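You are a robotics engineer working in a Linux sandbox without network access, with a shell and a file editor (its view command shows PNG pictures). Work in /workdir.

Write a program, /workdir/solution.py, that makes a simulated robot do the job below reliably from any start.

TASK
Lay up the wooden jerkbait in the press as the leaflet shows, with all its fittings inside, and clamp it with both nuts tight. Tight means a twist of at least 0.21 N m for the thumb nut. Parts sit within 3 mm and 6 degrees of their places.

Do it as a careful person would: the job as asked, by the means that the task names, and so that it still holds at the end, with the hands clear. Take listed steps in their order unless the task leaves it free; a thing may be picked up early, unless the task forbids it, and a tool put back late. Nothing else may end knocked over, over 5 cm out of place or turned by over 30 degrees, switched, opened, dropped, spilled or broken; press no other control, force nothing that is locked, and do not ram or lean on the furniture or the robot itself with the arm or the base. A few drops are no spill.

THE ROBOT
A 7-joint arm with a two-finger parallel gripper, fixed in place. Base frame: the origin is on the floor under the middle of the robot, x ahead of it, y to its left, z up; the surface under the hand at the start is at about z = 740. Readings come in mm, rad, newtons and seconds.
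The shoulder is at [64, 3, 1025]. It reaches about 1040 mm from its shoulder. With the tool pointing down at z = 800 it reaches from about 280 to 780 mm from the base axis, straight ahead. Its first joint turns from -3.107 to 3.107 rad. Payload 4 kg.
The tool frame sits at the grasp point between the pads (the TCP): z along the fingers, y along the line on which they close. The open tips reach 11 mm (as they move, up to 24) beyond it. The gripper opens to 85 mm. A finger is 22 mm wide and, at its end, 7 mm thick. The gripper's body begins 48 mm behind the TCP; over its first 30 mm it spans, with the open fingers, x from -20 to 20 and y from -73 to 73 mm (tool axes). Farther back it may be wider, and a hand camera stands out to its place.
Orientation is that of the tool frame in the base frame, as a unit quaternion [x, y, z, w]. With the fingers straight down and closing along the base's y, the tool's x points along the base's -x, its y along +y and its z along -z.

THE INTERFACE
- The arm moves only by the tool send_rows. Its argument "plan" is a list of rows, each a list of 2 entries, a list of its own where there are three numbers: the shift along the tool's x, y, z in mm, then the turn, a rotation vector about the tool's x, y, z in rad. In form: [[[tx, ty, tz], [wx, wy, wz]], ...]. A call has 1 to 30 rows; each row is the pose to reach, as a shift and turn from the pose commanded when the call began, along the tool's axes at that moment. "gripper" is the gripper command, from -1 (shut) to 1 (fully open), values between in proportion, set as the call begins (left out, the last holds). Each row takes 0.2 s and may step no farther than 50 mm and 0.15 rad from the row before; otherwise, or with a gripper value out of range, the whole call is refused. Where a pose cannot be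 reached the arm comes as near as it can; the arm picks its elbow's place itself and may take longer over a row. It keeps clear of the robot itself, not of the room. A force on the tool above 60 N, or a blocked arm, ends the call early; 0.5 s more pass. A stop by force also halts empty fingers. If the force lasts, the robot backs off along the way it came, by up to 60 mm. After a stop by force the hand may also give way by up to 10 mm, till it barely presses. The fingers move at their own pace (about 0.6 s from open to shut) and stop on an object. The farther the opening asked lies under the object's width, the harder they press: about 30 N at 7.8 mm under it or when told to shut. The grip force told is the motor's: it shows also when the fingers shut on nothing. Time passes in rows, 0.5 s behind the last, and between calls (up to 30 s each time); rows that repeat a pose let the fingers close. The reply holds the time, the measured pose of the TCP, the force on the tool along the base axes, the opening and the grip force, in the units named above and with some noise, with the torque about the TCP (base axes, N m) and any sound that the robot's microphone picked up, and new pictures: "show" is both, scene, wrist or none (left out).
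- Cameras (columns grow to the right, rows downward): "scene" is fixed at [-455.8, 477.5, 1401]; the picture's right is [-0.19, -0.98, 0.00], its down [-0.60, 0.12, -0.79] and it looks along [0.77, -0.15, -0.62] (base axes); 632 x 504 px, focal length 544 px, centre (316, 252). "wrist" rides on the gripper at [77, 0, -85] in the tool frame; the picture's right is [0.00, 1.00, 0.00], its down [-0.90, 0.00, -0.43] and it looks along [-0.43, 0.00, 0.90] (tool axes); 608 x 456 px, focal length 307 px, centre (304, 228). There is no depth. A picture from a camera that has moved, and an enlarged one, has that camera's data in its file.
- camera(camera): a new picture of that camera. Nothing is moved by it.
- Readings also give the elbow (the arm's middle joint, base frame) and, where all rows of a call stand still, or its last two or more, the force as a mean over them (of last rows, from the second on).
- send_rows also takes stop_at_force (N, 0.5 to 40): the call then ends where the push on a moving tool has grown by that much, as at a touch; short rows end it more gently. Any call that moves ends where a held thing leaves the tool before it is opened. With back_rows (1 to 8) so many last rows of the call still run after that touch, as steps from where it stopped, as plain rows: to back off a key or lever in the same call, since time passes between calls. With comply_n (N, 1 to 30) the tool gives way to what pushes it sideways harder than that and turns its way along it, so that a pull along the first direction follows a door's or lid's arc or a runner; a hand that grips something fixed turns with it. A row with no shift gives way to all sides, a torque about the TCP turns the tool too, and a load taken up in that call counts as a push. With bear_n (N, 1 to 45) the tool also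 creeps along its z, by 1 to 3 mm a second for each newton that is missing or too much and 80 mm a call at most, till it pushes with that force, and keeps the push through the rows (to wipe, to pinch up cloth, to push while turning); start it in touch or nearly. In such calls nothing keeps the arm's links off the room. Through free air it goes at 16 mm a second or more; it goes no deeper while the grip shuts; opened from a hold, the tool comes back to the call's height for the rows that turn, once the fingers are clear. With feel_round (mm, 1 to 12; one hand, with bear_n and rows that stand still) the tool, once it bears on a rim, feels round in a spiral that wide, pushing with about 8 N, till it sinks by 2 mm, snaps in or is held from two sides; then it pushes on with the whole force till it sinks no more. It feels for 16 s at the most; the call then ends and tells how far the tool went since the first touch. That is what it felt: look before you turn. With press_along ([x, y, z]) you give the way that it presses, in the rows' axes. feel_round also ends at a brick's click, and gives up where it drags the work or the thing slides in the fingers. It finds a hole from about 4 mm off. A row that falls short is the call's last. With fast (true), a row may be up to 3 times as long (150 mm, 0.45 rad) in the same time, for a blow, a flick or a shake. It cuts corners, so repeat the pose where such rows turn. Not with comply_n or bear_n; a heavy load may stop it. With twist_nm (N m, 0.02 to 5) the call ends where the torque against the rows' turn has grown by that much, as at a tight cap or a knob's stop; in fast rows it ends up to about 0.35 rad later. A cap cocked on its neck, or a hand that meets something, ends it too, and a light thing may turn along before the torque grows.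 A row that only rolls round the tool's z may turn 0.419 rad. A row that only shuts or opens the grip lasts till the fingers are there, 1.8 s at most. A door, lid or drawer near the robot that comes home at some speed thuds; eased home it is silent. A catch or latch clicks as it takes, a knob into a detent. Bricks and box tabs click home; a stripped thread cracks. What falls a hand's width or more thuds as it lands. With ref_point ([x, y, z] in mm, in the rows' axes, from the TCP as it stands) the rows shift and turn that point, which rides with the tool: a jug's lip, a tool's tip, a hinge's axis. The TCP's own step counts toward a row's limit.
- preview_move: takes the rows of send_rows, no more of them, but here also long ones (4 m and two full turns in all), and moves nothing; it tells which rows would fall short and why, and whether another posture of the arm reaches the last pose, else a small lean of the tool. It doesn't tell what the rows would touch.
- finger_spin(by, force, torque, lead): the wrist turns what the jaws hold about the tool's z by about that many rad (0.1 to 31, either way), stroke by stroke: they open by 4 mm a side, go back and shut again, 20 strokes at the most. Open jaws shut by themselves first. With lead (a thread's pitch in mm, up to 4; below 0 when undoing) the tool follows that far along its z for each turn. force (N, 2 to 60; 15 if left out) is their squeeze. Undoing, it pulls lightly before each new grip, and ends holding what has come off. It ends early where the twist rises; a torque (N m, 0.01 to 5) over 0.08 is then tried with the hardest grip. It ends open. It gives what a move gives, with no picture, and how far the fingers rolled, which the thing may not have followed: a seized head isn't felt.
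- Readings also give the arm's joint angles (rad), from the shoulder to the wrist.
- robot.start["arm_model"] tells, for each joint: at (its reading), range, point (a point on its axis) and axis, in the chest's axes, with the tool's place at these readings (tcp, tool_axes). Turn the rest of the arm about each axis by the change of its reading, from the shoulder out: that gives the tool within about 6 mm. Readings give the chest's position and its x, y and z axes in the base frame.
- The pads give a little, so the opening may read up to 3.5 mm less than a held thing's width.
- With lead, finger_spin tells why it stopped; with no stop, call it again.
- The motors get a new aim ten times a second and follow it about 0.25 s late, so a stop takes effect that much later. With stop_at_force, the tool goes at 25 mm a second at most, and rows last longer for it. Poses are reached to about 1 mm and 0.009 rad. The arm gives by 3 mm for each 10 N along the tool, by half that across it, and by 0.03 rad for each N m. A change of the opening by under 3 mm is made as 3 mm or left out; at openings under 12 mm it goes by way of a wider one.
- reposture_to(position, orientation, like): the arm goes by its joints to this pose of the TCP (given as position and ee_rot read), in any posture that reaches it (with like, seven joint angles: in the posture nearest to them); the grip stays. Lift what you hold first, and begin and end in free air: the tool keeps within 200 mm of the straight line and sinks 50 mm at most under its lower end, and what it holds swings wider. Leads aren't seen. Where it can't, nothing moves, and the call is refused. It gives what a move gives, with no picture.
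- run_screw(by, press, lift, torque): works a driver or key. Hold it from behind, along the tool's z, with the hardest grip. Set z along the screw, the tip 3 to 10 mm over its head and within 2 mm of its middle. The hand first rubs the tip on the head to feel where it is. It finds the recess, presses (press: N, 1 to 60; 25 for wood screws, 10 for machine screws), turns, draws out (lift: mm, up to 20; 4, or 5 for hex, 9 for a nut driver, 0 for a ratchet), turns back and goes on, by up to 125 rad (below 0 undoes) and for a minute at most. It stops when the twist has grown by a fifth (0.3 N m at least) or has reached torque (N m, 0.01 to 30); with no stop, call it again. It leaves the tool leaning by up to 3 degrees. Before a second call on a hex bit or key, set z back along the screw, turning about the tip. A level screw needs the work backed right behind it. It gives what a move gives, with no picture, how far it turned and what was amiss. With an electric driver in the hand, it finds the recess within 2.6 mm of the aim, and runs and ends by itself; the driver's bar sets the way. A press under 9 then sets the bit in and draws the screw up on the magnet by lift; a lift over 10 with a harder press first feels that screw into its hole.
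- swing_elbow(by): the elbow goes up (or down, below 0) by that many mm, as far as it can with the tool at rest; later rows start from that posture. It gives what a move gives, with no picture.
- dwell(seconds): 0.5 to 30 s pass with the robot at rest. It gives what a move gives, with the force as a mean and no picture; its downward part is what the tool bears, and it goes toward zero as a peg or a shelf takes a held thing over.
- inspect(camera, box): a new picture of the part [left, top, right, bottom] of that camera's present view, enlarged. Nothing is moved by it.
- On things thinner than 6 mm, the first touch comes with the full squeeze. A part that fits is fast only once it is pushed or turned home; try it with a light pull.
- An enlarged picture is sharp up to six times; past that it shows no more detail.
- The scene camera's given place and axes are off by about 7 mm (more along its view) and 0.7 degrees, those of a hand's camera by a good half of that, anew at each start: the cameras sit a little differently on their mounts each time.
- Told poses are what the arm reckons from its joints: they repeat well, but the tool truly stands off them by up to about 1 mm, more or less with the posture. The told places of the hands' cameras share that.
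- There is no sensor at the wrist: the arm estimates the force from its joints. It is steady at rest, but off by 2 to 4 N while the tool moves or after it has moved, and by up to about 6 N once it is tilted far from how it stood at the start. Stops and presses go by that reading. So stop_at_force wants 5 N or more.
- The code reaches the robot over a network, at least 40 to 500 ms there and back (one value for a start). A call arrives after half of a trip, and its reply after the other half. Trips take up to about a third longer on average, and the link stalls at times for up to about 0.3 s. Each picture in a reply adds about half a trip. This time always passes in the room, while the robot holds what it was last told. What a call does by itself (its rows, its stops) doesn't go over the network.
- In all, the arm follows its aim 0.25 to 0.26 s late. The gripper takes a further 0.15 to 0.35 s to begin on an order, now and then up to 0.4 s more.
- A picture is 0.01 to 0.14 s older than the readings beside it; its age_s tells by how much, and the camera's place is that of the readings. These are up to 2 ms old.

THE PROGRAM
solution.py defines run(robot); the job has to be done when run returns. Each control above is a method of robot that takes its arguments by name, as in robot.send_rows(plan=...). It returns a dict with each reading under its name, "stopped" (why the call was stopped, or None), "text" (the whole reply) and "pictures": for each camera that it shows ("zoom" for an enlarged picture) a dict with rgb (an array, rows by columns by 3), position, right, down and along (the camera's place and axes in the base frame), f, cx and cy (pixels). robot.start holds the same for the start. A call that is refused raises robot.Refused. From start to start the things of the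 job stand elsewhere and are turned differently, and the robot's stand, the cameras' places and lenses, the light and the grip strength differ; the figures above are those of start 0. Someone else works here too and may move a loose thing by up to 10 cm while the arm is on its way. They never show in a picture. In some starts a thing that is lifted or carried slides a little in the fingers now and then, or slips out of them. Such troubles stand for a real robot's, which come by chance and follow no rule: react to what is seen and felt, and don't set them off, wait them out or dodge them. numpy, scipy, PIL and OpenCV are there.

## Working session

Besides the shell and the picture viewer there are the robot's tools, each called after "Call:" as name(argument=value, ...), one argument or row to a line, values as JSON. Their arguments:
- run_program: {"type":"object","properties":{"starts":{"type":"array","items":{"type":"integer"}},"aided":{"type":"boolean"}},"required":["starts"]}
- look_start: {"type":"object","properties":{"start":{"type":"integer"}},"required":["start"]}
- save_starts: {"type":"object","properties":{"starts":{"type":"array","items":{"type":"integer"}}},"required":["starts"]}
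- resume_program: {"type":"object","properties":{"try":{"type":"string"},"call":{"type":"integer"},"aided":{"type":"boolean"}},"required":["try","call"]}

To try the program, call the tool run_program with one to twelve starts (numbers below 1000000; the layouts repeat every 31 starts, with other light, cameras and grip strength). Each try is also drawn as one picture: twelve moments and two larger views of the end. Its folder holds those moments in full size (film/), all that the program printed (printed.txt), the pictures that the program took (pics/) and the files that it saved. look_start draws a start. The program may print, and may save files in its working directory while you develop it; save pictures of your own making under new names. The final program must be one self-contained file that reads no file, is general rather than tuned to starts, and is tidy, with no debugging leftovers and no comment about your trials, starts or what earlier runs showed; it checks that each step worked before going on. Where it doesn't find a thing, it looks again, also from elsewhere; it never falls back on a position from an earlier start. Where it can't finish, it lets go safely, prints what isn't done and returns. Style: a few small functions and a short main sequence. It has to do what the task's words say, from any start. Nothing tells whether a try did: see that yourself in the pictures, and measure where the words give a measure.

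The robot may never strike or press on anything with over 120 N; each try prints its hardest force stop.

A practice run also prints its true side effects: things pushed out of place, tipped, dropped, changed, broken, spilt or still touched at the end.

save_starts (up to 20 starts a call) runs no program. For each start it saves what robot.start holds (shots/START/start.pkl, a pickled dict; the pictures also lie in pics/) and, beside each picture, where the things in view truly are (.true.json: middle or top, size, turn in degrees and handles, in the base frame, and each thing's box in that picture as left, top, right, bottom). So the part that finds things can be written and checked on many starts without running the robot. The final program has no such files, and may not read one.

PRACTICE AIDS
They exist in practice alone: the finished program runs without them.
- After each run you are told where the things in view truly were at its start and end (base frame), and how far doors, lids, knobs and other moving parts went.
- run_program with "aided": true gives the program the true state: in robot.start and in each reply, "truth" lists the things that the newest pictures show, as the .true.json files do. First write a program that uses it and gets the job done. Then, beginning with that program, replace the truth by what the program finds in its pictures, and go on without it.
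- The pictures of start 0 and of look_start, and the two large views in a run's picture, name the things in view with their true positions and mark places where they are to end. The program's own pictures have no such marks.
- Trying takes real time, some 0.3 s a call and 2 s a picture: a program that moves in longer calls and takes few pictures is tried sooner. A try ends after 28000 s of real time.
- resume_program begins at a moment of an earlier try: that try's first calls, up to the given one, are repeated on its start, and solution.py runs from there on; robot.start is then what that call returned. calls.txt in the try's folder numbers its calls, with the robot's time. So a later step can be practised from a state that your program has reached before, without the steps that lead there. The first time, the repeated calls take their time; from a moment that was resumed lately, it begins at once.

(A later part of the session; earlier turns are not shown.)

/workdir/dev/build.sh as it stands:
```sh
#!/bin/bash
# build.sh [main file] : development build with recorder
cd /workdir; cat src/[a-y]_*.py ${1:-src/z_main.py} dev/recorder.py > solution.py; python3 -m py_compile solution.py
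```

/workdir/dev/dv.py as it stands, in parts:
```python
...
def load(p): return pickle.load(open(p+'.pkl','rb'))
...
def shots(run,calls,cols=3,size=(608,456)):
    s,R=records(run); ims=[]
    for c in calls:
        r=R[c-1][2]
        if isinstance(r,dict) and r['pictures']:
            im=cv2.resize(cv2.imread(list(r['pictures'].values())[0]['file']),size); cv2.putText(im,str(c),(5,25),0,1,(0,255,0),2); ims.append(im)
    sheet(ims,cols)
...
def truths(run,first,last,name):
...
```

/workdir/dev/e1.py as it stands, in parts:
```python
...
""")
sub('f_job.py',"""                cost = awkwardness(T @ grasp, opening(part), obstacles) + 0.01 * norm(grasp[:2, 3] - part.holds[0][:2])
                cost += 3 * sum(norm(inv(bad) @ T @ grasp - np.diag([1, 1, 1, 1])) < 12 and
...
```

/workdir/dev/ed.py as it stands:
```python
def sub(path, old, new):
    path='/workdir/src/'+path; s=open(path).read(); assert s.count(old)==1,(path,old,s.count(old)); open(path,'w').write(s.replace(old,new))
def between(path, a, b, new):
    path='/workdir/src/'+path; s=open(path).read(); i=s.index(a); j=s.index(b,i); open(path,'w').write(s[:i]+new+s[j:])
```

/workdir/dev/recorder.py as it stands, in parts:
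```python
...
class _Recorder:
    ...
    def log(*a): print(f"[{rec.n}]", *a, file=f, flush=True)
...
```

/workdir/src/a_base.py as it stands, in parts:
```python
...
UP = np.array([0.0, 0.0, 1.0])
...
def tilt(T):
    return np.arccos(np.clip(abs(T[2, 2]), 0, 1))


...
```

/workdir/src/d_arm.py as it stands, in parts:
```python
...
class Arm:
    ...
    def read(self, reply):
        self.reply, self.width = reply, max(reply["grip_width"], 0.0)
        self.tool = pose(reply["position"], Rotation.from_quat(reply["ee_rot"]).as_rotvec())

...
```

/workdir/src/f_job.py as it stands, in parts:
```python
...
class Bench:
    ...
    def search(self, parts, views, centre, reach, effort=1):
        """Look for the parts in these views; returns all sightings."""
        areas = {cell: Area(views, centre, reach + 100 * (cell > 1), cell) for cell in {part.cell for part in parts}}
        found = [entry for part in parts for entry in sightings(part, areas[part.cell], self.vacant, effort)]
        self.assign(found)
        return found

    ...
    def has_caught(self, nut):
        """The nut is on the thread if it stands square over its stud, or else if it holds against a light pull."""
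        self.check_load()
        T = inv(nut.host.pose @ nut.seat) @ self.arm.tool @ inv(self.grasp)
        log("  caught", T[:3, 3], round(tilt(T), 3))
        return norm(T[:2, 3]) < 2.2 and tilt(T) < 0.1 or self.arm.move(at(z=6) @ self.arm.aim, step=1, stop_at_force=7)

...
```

Call:
resume_program(
  try="030_start157",
  call=401,
  aided=true,
)

```text
start 157: the program ran to its end; ended at 1306 s after 1205 calls; force stops 0; side effects: none; picture: runs/032_start157/film.png
truly, at the start (base frame, mm): glue press middle [330.0, 357.0, 777.0], turned 29.0 degrees; grooved lure half middle [78.0, 528.0, 757.0], turned -51.0 degrees; wire harness middle [197.0, 623.0, 762.0], turned -51.0 degrees; large lead weight middle [576.0, -9.0, 761.0], turned -46.0 degrees; medium lead weight middle [546.0, 146.0, 759.0], turned 118.0 degrees; small lead weight middle [465.0, 96.0, 759.0], turned -106.0 degrees; red rattle middle [614.0, 93.0, 759.0], turned 132.0 degrees; beech dowel middle [620.0, 138.0, 759.0], turned 127.0 degrees; beech dowel middle [711.0, 109.0, 759.0], turned -42.0 degrees; plain lure half middle [141.0, 578.0, 757.0], turned -51.0 degrees; clamp bar middle [644.0, -30.0, 763.0], turned 42.0 degrees; thumb nut middle [662.0, 107.0, 757.0], turned -132.0 degrees; thumb nut middle [643.0, 189.0, 757.0], turned -107.0 degrees; weights board middle [613.0, 75.0, 747.0], turned -46.0 degrees
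truly, at the end (base frame, mm): glue press middle [330.0, 357.0, 777.0], turned 29.0 degrees; grooved lure half middle [330.0, 358.0, 763.0], turned 29.0 degrees; wire harness middle [338.0, 343.0, 770.0], turned 29.0 degrees; plain lure half middle [330.0, 358.0, 780.0], turned 29.0 degrees; clamp bar middle [330.0, 357.0, 797.0], turned 29.0 degrees; thumb nut middle [202.0, 295.0, 816.0], turned -165.0 degrees; thumb nut middle [643.0, 189.0, 757.0], turned -107.0 degrees; weights board middle [613.0, 75.0, 747.0], turned -46.0 degrees
Traceback (most recent call last):
  File "solution.py", line 1414, in install
    self.pick(part)
    ~~~~~~~~~^^^^^^
  File "solution.py", line 1180, in pick
    grasp = self.choose_grasp(part)
  File "solution.py", line 1171, in choose_grasp
    raise Trouble(f"I can't get at the {part.name}")
<run_path>.Trouble: I can't get at the head nut
calls 1205 cpu 185
```

```bash
cd /workdir; grep -v "stroke\|host" runs/032_start157/log.txt | cut -c1-260
```

```text
[2]   in hand 1.0 0.61 moved [-1.14 -0.1  -3.43] [ -0.67 -29.68   0.07]
[2]   caught [ 0.22  1.3  11.01] 0.036
[2] caught? True [1.0, -0.7, 0.4]
[8]   confirm head nut 0.18 shift [-1.71 -0.36 -2.73] at [212.37 290.82 802.89] tilt 0.0 colour 0.0
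[8] TROUBLE the head nut is not where I expected it
[9] find head nut [211.66 292.55 816.74]
[119] found head nut 0.41 [741.38  87.49 761.96] 1.39
[119] TROUBLE I can't get at the head nut
[120] find head nut [211.66 292.55 816.74]
[180] found head nut 0.5 [197.09 315.36 763.39] 1.52
[180] TROUBLE I can't get at the head nut
[181] find head nut [211.66 292.55 816.74]
[291] found head nut 0.33 [523.82 -22.62 751.56] 0.29
[291] pick head nut [ -0.07 463.28 777.59   1.44   0.18  -0.02] grasp [-0.07 -0.37 27.24] 0.1 [ 0.12  0.2  -0.2   1.83  0.07  0.69 -0.06]
[296]   confirm head nut 0.19 shift [1.51 0.4  0.89] at [525.33 -22.22 752.45] tilt 0.336 colour 0.0
[296] TROUBLE the head nut is not where I expected it
[297] find head nut [211.66 292.55 816.74]
[407] found head nut 0.43 [ 41.06 527.43 751.76] 1.56
[407] pick head nut [  1.65 511.63 760.24  -0.98  -0.64  -0.44] grasp [-8.68  0.01 27.8 ] 0.8 [ 0.1   0.21 -0.22  1.83  0.07  0.69 -0.07]
[412]   confirm head nut 0.22 shift [ 1.12  0.08 -1.59] at [ 42.18 527.51 750.17] tilt 1.551 colour 0.0
[412] TROUBLE the head nut is not where I expected it
[414] find head nut [211.66 292.55 816.74]
[524] found head nut 0.33 [336.77 331.39 751.31] 1.12
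[524] TROUBLE I can't get at the head nut
[525] find head nut [211.66 292.55 816.74]
[635] found head nut 0.38 [197.03 315.36 762.82] 1.52
[635] TROUBLE I can't get at the head nut
[636] find head nut [211.66 292.55 816.74]
[746] found head nut 0.3 [509.84 -42.37 748.76] 1.09
[746] pick head nut [ -0.07 460.37 770.86   0.84   0.08  -0.07] grasp [-13.67   0.08  21.68] 1.2 [-0.28  0.26 -0.71  1.82  0.32  0.71 -0.28]
[751]   confirm head nut 0.21 shift [-1.2  -0.18 -0.48] at [508.64 -42.55 748.28] tilt 1.176 colour 0.0
[751] TROUBLE the head nut is not where I expected it
[752] find head nut [211.66 292.55 816.74]
[862] found head nut 0.31 [200.53 294.36 809.15] 0.18
[866]   confirm head nut 0.32 shift [-1.23 -0.68  0.2 ] at [199.29 293.68 809.35] tilt 0.242 colour 0.0
[866] TROUBLE the head nut is not where I expected it
[867] find head nut [211.66 292.55 816.74]
[977] found head nut 0.36 [523.74 -32.33 737.7 ] 0.19
[977] TROUBLE I can't get at the head nut
[978] find head nut [211.66 292.55 816.74]
[1088] found head nut 0.32 [514.69 -29.98 753.79] 0.58
[1088] pick head nut [ -0.05 468.76 776.33   0.54  -0.25   0.41] grasp [ 0.37 -0.1  27.24] 0.1 [-0.12  0.23 -0.49  1.82  0.2   0.7  -0.17]
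[1093]   confirm head nut 0.16 shift [-4.05 -1.7   0.37] at [510.64 -31.68 754.16] tilt 0.561 colour 0.0
[1093] TROUBLE the head nut is not where I expected it
[1094] find head nut [211.66 292.55 816.74]
[1204] found head nut 0.31 [493.3   78.34 737.92] 0.09
[1204] TROUBLE I can't get at the head nut
Traceback (most recent call last):
  File "solution.py", line 1508, in run
    try: _run(rec)
         ~~~~^^^^^
  File "solution.py", line 1480, in run
    bench.persist(bench.install, part)
    ~~~~~~~~~~~~~^^^^^^^^^^^^^^^^^^^^^
  File "solution.py", line 1440, in persist
    return step(*arguments)
  File "solution.py", line 1414, in install
    self.pick(part)
    ~~~~~~~~~^^^^^^
  File "solution.py", line 1180, in pick
    grasp = self.choose_grasp(part)
  File "solution.py", line 1171, in choose_grasp
    raise Trouble(f"I can't get at the {part.name}")
<run_path>.Trouble: I can't get at the head nut
```

```bash
cd /workdir/dev; python3 - <<'E'
from ed import *
sub('f_job.py','''        return norm(T[:2, 3]) < 2.2 and tilt(T) < 0.1 or self''','''        return norm(T[:3, 3] - nut.release * UP) < 2.2 and tilt(T) < 0.1 or self''')
E
sed -i 's/bench.persist(bench.install, part)/bench.persist(bench.install, part, attempts=1)/' /tmp/m.py; ./build.sh /tmp/m.py
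```

```text
(no output)
```

Call:
resume_program(
  try="030_start157",
  call=401,
  aided=true,
)

```text
start 157: the program ran to its end; ended at 1138 s after 271 calls; force stops 0; side effects: none; picture: runs/033_start157/film.png
truly, at the start (base frame, mm): glue press middle [330.0, 357.0, 777.0], turned 29.0 degrees; grooved lure half middle [78.0, 528.0, 757.0], turned -51.0 degrees; wire harness middle [197.0, 623.0, 762.0], turned -51.0 degrees; large lead weight middle [576.0, -9.0, 761.0], turned -46.0 degrees; medium lead weight middle [546.0, 146.0, 759.0], turned 118.0 degrees; small lead weight middle [465.0, 96.0, 759.0], turned -106.0 degrees; red rattle middle [614.0, 93.0, 759.0], turned 132.0 degrees; beech dowel middle [620.0, 138.0, 759.0], turned 127.0 degrees; beech dowel middle [711.0, 109.0, 759.0], turned -42.0 degrees; plain lure half middle [141.0, 578.0, 757.0], turned -51.0 degrees; clamp bar middle [644.0, -30.0, 763.0], turned 42.0 degrees; thumb nut middle [662.0, 107.0, 757.0], turned -132.0 degrees; thumb nut middle [643.0, 189.0, 757.0], turned -107.0 degrees; weights board middle [613.0, 75.0, 747.0], turned -46.0 degrees
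truly, at the end (base frame, mm): glue press middle [329.0, 354.0, 777.0], turned 30.0 degrees; grooved lure half middle [329.0, 355.0, 763.0], turned 30.0 degrees; wire harness middle [338.0, 340.0, 770.0], turned 30.0 degrees; plain lure half middle [330.0, 355.0, 780.0], turned 30.0 degrees; clamp bar middle [330.0, 355.0, 797.0], turned 30.0 degrees; thumb nut middle [213.0, 286.0, 813.0], turned -126.0 degrees; thumb nut middle [446.0, 422.0, 813.0], turned -105.0 degrees; weights board middle [613.0, 75.0, 747.0], turned -46.0 degrees; jerkbait leaflet middle [606.0, 588.0, 873.0], turned -56.0 degrees
calls 271 cpu 6
```

```bash
cd /workdir; grep -v "stroke\|host" runs/033_start157/log.txt | cut -c1-260 | head -50
```

```text
[2]   in hand 1.0 0.61 moved [-1.14 -0.1  -3.43] [ -0.67 -29.71   0.07]
[2]   caught [ 0.22  1.3  11.01] 0.036
[3] caught? False [1.2, -0.9, 0.1]
[4] place head nut [  1.09 329.74 838.55  -0.05   0.    -0.01]
[9]   in hand 1.0 0.36 moved [-0.03 -0.01  0.08] [-0.    3.22 -0.01]
[12]   in hand 1.0 0.38 moved [-0.09 -0.06  0.11] [-0.48 -4.7   0.01]
[14]   feel None short 3.56 [3.5, 2.2, 7.3]
[15] place head nut [  1.09 329.37 837.53  -0.05   0.    -0.01]
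[20]   in hand 1.0 0.39 moved [-0.03  0.02  0.01] [ 0.15 35.77 -0.1 ]
[23]   in hand 1.0 0.41 moved [-0.   -0.01  0.02] [ 0.04  0.82 -0.  ]
[25]   feel stop short 2.8 [1.5, 1.1, 0.7]
[26] place head nut [  1.08 327.8  838.01  -0.04   0.     0.03]
[31]   in hand 1.0 0.4 moved [0.05 0.1  0.26] [ 0.35 18.37 -0.06]
[34]   in hand 1.0 0.39 moved [0.07 0.02 0.02] [ 0.09  3.48 -0.01]
[36]   feel stop short 3.75 [1.0, 0.4, 0.9]
[37] place head nut [  1.08 326.44 837.76  -0.03   0.     0.04]
[42]   in hand 1.0 0.39 moved [ 0.    0.05 -0.08] [ 0.19 -2.54 -0.  ]
[45]   in hand 1.0 0.4 moved [ 0.   -0.01  0.06] [ 0.19  1.54 -0.01]
[47]   feel stop short 2.63 [1.7, 0.2, 0.4]
[49]   in hand 1.0 0.62 moved [-0.06 -0.05 -0.08] [-0.23  8.21 -0.  ]
[49]   caught [ 1.54 -0.96  9.52] 0.021
[51] pull True [3.1, -0.3, -0.2] [0. 0. 0.] [('glue press', [329.0, 354.0, 777.0], 0), ('thumb nut', [213.0, 286.0, 821.0], 0), ('thumb nut', [643.0, 189.0, 757.0], 0)]
[53] pull True [3.1, -0.5, 0.0] [0. 0. 0.] [('glue press', [329.0, 354.0, 777.0], 0), ('thumb nut', [213.0, 286.0, 821.0], 0), ('thumb nut', [643.0, 189.0, 757.0], 0)]
[60]   confirm head nut 0.74 shift [-1.89  0.31 -1.93] at [212.5  285.91 812.43] tilt 0.0 colour 0.0
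[60] CHECK head nut 7.59 [0.   0.23 7.59]
[63]   feel None short -0.29 [2.1, 0.8, 0.6]
[149]   confirm head nut 0.71 shift [-0.12  0.1  -0.31] at [212.52 285.68 805.04] tilt 0.0 colour 0.0
[149] CHECK head nut 0.34 [-0.05  0.15 -0.31]
[149] pick tail nut [  0.31 613.23 776.73  -0.03   0.01  -0.  ] grasp [ 0.    0.   27.76] 0.0 [ 0.46  0.17 -0.32  2.27 -0.09  0.42  0.4 ]
[154]   confirm tail nut 0.67 shift [-0.77 -0.82 -0.15] at [642.55 188.52 748.82] tilt 0.0 colour 0.0
[157]   feel None short 0.12 [2.4, 0.5, 1.2]
[158]   confirm tail nut 0.64 shift [-0.01  0.08 -0.2 ] at [642.54 188.59 748.62] tilt 0.0 colour 0.0
[160]   feel None short -0.18 [1.8, 0.6, 0.5]
[161]   width 29.3 28.9
[163] place tail nut [  0.84 573.   840.93  -0.03   0.    -0.  ]
[168]   in hand 1.0 0.48 moved [-0.05  0.07  0.13] [ 0.69 -3.39  0.01]
[171]   in hand 1.0 0.47 moved [-0.09  0.02  0.18] [ 0.27 -0.37 -0.  ]
[173]   feel None short -1.1 [2.5, -0.9, -1.2]
[175]   in hand 1.0 0.67 moved [-0.13 -0.07 -0.84] [ -0.95 -14.39  -0.01]
[175]   caught [-0.1   0.49  6.43] 0.006
[181]   confirm tail nut 0.78 shift [ 0.19 -0.46  0.69] at [445.54 421.98 812.84] tilt 0.0 colour 0.0
[181] CHECK tail nut 7.02 [0.07 0.04 7.02]
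[184]   feel None short -0.4 [2.0, 0.6, 1.1]
[270]   confirm tail nut 0.81 shift [ 0.01 -0.01 -0.64] at [445.9  422.1  805.29] tilt 0.0 colour 0.0
[270] CHECK tail nut 0.64 [ 0.   -0.01 -0.64]
```

```bash
cd /workdir/dev; python3 - <<'E'
from dv import *
run='032_start157'
truths(run,2,9,'nut')
shots(run,[6,8,864,866],4,(456,342))
E
```

```text
2 [('thumb nut', [209.0, 293.0, 822.0], -169.0, 5), ('thumb nut', [643.0, 189.0, 757.0], -107.0, 0)]
3 [('thumb nut', [202.0, 295.0, 816.0], -165.0, 47), ('thumb nut', [643.0, 189.0, 757.0], -107.0, 0)]
```

View /workdir/dev/t1.png

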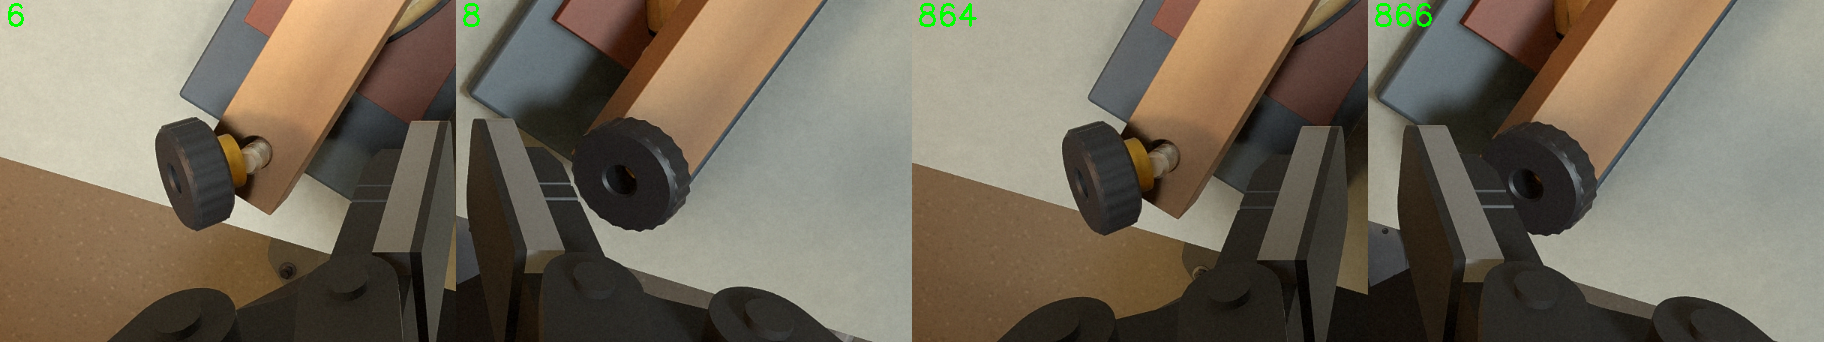

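```bash
cd /workdir/dev; python3 - <<'E'
from dv import *
import collections,re
C=collections.Counter()
for d in sorted(glob.glob('/workdir/runs/030_*')):
    f=open(d+'/rec.pkl','rb'); pickle.load(f); i=0; M=[]
    while True:
        try: n,k,r=pickle.load(f)
        except EOFError: break
        i+=1
        if isinstance(r,dict):
            for l in r['text'].split('\n'):
                if re.search('sound|heard|thud|crack|click',l): C[l[:100]]+=1
            if 'twist_nm' in k and r['stopped']: M.append(r['moment'][2]); last=r
    print(d[-3:],M)
print(C); print(last['text'][:700])
E
```

```text
128 [0.02, -0.23, 0.1, -0.33, -0.11, -0.04, -0.2, -0.04, -0.27, -0.22, -0.13, 0.05, -0.23, -0.76, -0.44, -0.51, -0.01, -0.23, -0.31, 0.02]
131 [0.03, 0.14, -0.29, -0.23, -0.27, -0.49, -0.14, -0.39, -0.27, -0.12, -0.18, -0.24, -0.23, -0.59, -0.53, -0.32, -0.46]
134 [-0.15, -0.32, -0.12, 0.0, -0.03, -0.08, -0.22, -0.13, -0.07, -0.17, 0.22, -0.22, -0.04, -0.15, -0.03, -0.05, -0.17]
138 [-0.33, -0.23, -0.28, -0.28, -0.47, -0.68, -0.28, -0.46, -0.33, -0.31, -0.39, -0.26, -0.26, -0.04, -0.08, -0.03, 0.03]
139 [-0.39, -0.29, -0.07, -0.51, -0.36, -0.68, -0.66, -0.43, -0.57, -0.59, -0.73, -0.57, -0.69, -0.73, -0.59, -0.64, -0.49, -0.56]
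157 []
164 [0.1, -0.24, -0.14, -0.26, 0.03, 0.06, 0.33, 0.35, 0.32, -0.14, -0.04, -0.2, 0.01, -0.23, 0.19, -0.13, 0.04, 0.24, 0.18]
175 [0.11, -0.13, 0.12, 0.16, -0.09, -0.03, -0.11, -0.2, -0.48, -0.22, 0.28, 0.03, 0.13, -0.11, -0.25, -0.31, -0.21, 0.06, -0.15, -0.56, -0.3, 0.01, -0.06, 0.08]
222 [-0.16, 0.13, -0.25, -0.19, -0.36, -0.42, -0.52, -0.31, 0.06, 0.03, -0.13, -0.2, -0.1, -0.19, -0.66, -0.54, -0.25, -0.39, -0.42, -0.41]
253 [-0.02, -0.2, 0.02, -0.13, 0.11, 0.09, 0.04, -0.13, -0.08, -0.25, -0.14, -0.11, 0.17, 0.0, 0.09, 0.19, -0.05]
Counter({'heard: thud': 1})
clock: 1267.3
position: [550.5, 435.7, 832.4]
ee_rot: [0.594, 0.804, 0.001, 0.001]
force: [0.5, -0.5, -0.3]
moment: [0.2, 0.13, -0.05]
grip_width: 27.9
finger_force: 22.5
joint angles: [0.538, 1.08, -0.539, 0.869, 0.492, 1.29, 0.911]
elbow: [381.0, 183.9, 1226.0]
joints allow a turn about the tool's z of: [4.363, -2.269]
chest position: [-0.0, -0.2, 1024.9]
chest axes: [[1.0, 0.0, 0.0], [0.0, 1.0, 0.0], [0.0, 0.0, 1.0]]
stopped in row 4: the torque grew by the amount asked; the commanded pose is now the measured one
```

```bash
cd /workdir/dev; python3 - <<'E'
from dv import *
import re
for run in ['030_start175','030_start253','030_start164','030_start134']:
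    d='/workdir/runs/'+run
    L=open(d+'/log.txt').read(); S={int(m[1]):m[2] for m in re.finditer(r'\[(\d+)\]   stroke (\S+)',L)}
    f=open(d+'/rec.pkl','rb'); pickle.load(f); i=0; prev=None; out=[]
    while True:
        try: n,k,r=pickle.load(f)
        except EOFError: break
        i+=1
        if isinstance(r,dict) and 'position' in r:
            ts=[t for t in r['truth'] if 'nut' in t['name'] and norm(np.subtract(t['centre'],r['position']))<30]
            if ts:
                if i in S and ts[0]['centre'][2]<814: out.append(f"{S[i]}{'*' if r['stopped'] else ''}/{np.radians(-(ts[0]['yaw']-prev+180)%360-180 if 0 else (prev-ts[0]['yaw'])%360):.2f}")
                prev=ts[0]['yaw']
    print(run,' '.join(out))
E
```

```text
030_start175 2.14*/2.04 0.14*/0.24 0.05*/0.00 0.1*/0.03 0.18*/0.09 0.22*/0.02 2.44*/2.46 0.02*/0.07 0.03*/0.03 0.08*/0.02 0.1*/0.00 0.08*/0.00 0.23*/0.03 0.27*/0.03 0.28*/0.00 0.33*/0.00 0.29*/0.00
030_start253 1.64*/1.68 0.04*/0.03 0.07*/0.02 0.07*/0.00 0.09*/0.00 0.11*/0.00 2.51/2.46 0.29*/0.12 0.44*/0.14 0.45*/0.02 0.47*/0.02 0.51*/0.02 0.07*/0.02 0.08*/0.00 0.11*/0.02 0.11*/0.00 0.11*/0.00
030_start164 1.2*/1.03 0.76*/0.33 0.02*/0.03 0.04*/0.03 0.05*/0.02 0.06*/0.02 2.51/2.36 0.43*/0.24 0.07*/6.25 0.64*/0.26 0.05*/0.00 0.69*/0.07 0.09*/0.02 0.11*/0.03 0.15*/0.02 0.15*/0.00 0.16*/0.00
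030_start134 1.82*/1.73 0.35*/0.10 0.37*/0.00 0.35*/6.27 0.34*/0.00 0.35*/0.02 2.46*/2.15 0.12*/0.02 0.17*/0.05 0.22*/0.05 0.26*/0.00 0.23*/0.03 0.32*/6.27 0.34*/0.02 0.34*/0.00 0.34*/0.00 0.33*/0.00
```

```bash
cd /workdir; grep -l "moment" dev/*.py; cat dev/x_nut.py | head -50
```

```text
dev/dv.py
dev/x_nut.py

def run(robot):
    robot.start.setdefault("pictures", {})
    robot.start["pictures"] = {"wrist": None}
    arm = Arm(robot)
    def note(tag):
        r = arm.reply
        log(tag, to_polar(arm.tool), "F", r["force"], "M", r["moment"], "w", r["grip_width"], r["finger_force"], "q", np.array(r["joint angles"]), "t", r["clock"], r["stopped"], r.get("sound"))
    note("start")
    base = arm.aim.copy()
    h0 = to_polar(base)[3]
    total, angle, tight = 0.0, 0.0, 0
    def P(a, tot): return at(z=-0.7 - tot * 1.25 / 2 / np.pi) @ base @ at(yaw=a)
    lo, hi = h0 - 1.2, h0 + 1.2
    for stroke in range(24):
        n = int(np.ceil((hi - angle) / 0.4))
        a0 = angle
        stop = arm.follow([P(a, total) for a in np.linspace(angle, hi, n + 1)[1:]], twist_nm=0.4)
        angle = turn_of(inv(base) @ arm.tool)[2]
        total += angle - a0
        note(f"turn {total:.2f}")
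        if stop:
            print(arm.reply["text"][-300:])
            arm.follow([arm.aim] * 3); note("still")
        arm.grip(40); note("open") if stop else None
        if stop:
            tight += 1
            if tight == 3: break
        arm.follow([P(a, total) for a in np.linspace(angle, lo, 8)[1:]] + [P(lo, total)])
        angle = lo
        note("back") if stop else None
        arm.grip(0); note("shut")
    arm.move(arm.aim @ at(z=-60))
```

```bash
cd /workdir; for d in runs/02[1789]_* runs/030_* runs/01[78]_*; do [ -f $d/log.txt ] && echo $(grep " width " $d/log.txt | head -1 | awk '{print $4}') $(grep -c stroke $d/log.txt) $(basename $d); done | sort -n | head -8 | tr '\n' ';'; echo; d=$(for d in runs/02[1789]_* runs/030_*; do [ -f $d/log.txt ] && echo $(grep " width " $d/log.txt | head -1 | awk '{print $4}') $d; done | sort -n | awk 'NF==2' | head -2 | cut -d' ' -f2); for x in $d; do grep stroke $x/log.txt | awk '{printf "%s%s ", $3, ($4=="True"?"*":"")}'; echo; done
```

```text
0 028_start98;0 029_start97;20.4 58 027_start90;20.9 44 021_start53;21.2 53 028_start57;21.3 47 029_start120;22.0 73 027_start72;22.5 47 030_start253;
1.26 2.52 2.51 2.52 2.52 2.52 2.52 2.52 2.52 2.52 2.52 2.52 2.52 2.52 2.52 1.45* 0.58* 0.67* 2.52 0.01* 0.06* 0.04* 2.38* 0.02* 0.02* 0.78* 0.0* 0.74* 1.26 2.52 2.52 2.52 2.52 2.52 2.52 2.52 2.52 2.52 2.52 2.52 2.52 2.52 2.52 1.5* 2.52 0.19* 1.03* 0.22* 0.2* 0.24* 0.2* 0.19* 2.51 0.03* 0.01* 0.02* 0.05* 0.04* 
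1.26 2.52 2.52 2.52 2.52 2.52 2.53 2.52 2.51 2.52 2.52 0.59* 2.52 2.52 2.52 2.52 1.37* 1.43* 1.23* 0.47* 0.48* 0.42* 0.43* 0.44* 2.52 2.52 2.53 2.52 2.52 2.52 0.25* 2.51 2.52 2.52 2.52 2.52 2.52 2.52 2.52 2.52 0.37* 0.08* 0.42* 0.43* 
```

```bash
cd /workdir; cat > dev/final.sh <<'E'
#!/bin/bash
# final build: no recorder, no log lines
cd /workdir; cat src/[a-z]_*.py | grep -v '^ *log(' > solution.py; python3 -m py_compile solution.py
E
chmod +x dev/final.sh; dev/final.sh; awk 'length>120{print FILENAME":"FNR": "length}' src/*.py | wc -l; grep -n '.\{121,\}' solution.py; python3 -m pyflakes solution.py 2>&1 | head; wc solution.py
```

```text
27
183:    [loft((OUTLINE, 0), (OUTLINE, 11), (FLANK, 17)), marks(circle(5, -75, 3.4), 17), marks(circle(1.8, -75, 3.4, 12), 17)])
228:    return np.array([[list(itertools.product(*(box * (1, side, 1)).T)) for side in (1, -1)] for box in hand_boxes(width)])
377:        np.add.at(kernel, (places.imag.round().astype(int), places.real.round().astype(int)), normals ** 2 / len(places))
563:        return [self.look(np.r_[low, low + size]) for low in itertools.product(*np.linspace(0, full - size, count).round().T)]
807:                      + [(at(z=TABLE + z + 14) @ pitched(a) @ at(z=-9), turns(16)) for z in (0, 9) for a in (0.5, 1, 1.57)])
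820:    grooved = Part("grooved half", GROOVED_EDGES, [22], 53.6, [(x, 0, -3) for x in (-10, -25, 0)], -9.5, press, at(), 6, -11)
821:    harness = Harness("wire harness", HARNESS_EDGES, [22, 6, 32], 2, [(x, 0, 0) for x in (2, -46, 50)], -3.5, grooved, at(z=-2), 4, 0.6)
828:    bar = Bar("clamp bar", BAR_EDGES, [12], 28, [(x, 0, 11) for x in (55, -55, 70, -70, 40, -40)], 3, press, at(z=17), 24, 17)
857:    fits += [(0.04, fit(views, edges, levelled(T), slack * (1, 1, 1, 0.02, 0.02, 1), 1.0)) for _, T in fits if T[2, 2] > 0.99]
866:               for rest, yaws in part.rests for T in area.candidates(part.edges, rest, yaws, 20 * effort) if vacant(part, T)]
870:        if len(tried) < (12 if part.symmetric else 6) * effort and sum(norm(T[:2, 3] - p) < 8 for p in tried) < 2 + effort:
884:    fits = [(odds, fit([view], part.edges, tool @ pinch @ pitched(a) @ rest, slack, 2.0, head_start=shift @ rest[:3, :3]))
903:    return apply(tool, [(x, y, tip_depth(width)) for x in (-11, 11) for y in (-width / 2 - 5, width / 2 + 5)])[:, 2].min()
918:    return 3 * tilt(tool) + 2 * tilt(tool) ** 2 + 0.1 * heading + 2 * max(heading - 2.2, 0) + 6 / (gap + 1) + stretch / 40
967:        return self.arm.look(self.arm.box_round(np.vstack([centre + (points - centre) * zoom, centre - 18, centre + 18])))
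1018:        if points[:, 2].min() < TABLE - 4 or norm(self.leaflet[:, :2] - points[:, :2].mean(0), axis=1).min(initial=99) < 10:
1050:        self.search([self.press, self.board] + [part for part in self.parts if not part.symmetric], views, self.middle, 560)
1141:        return min(((awkwardness(part.tool_at(seat, grasp), part.width + 5, obstacles), seat) for seat in seats or part.seats()),
1297:        tool = from_polar(azimuth(middle), radius(middle) - 10, middle[2] + 30) @ pitched(0.3 + 0.15 * (radius(middle) > 720))
1323:        stopped = arm.follow([at(z=-min(LEAD * 0.14 * k / (2 * np.pi), room)) @ T for k, T in enumerate(poses)], twist_nm=TWIST)
1332:        self.stroke(nut, list(itertools.takewhile(lambda T: reachable(T) and clearance(T, 40, obstacles) > 5, poses)) or [self.arm.aim])
1338:        return norm(T[:3, 3] - nut.release * UP) < 2.2 and tilt(T) < 0.1 or self.arm.move(at(z=6) @ self.arm.aim, step=1, stop_at_force=7)
1376:        self.arm.follow([poses[k] for k in np.linspace(here, goal, abs(goal - here) + 1).round().astype(int)] + [poses[goal]])
python3.13: No module named pyflakes
 1447  8893 70285 solution.py
```

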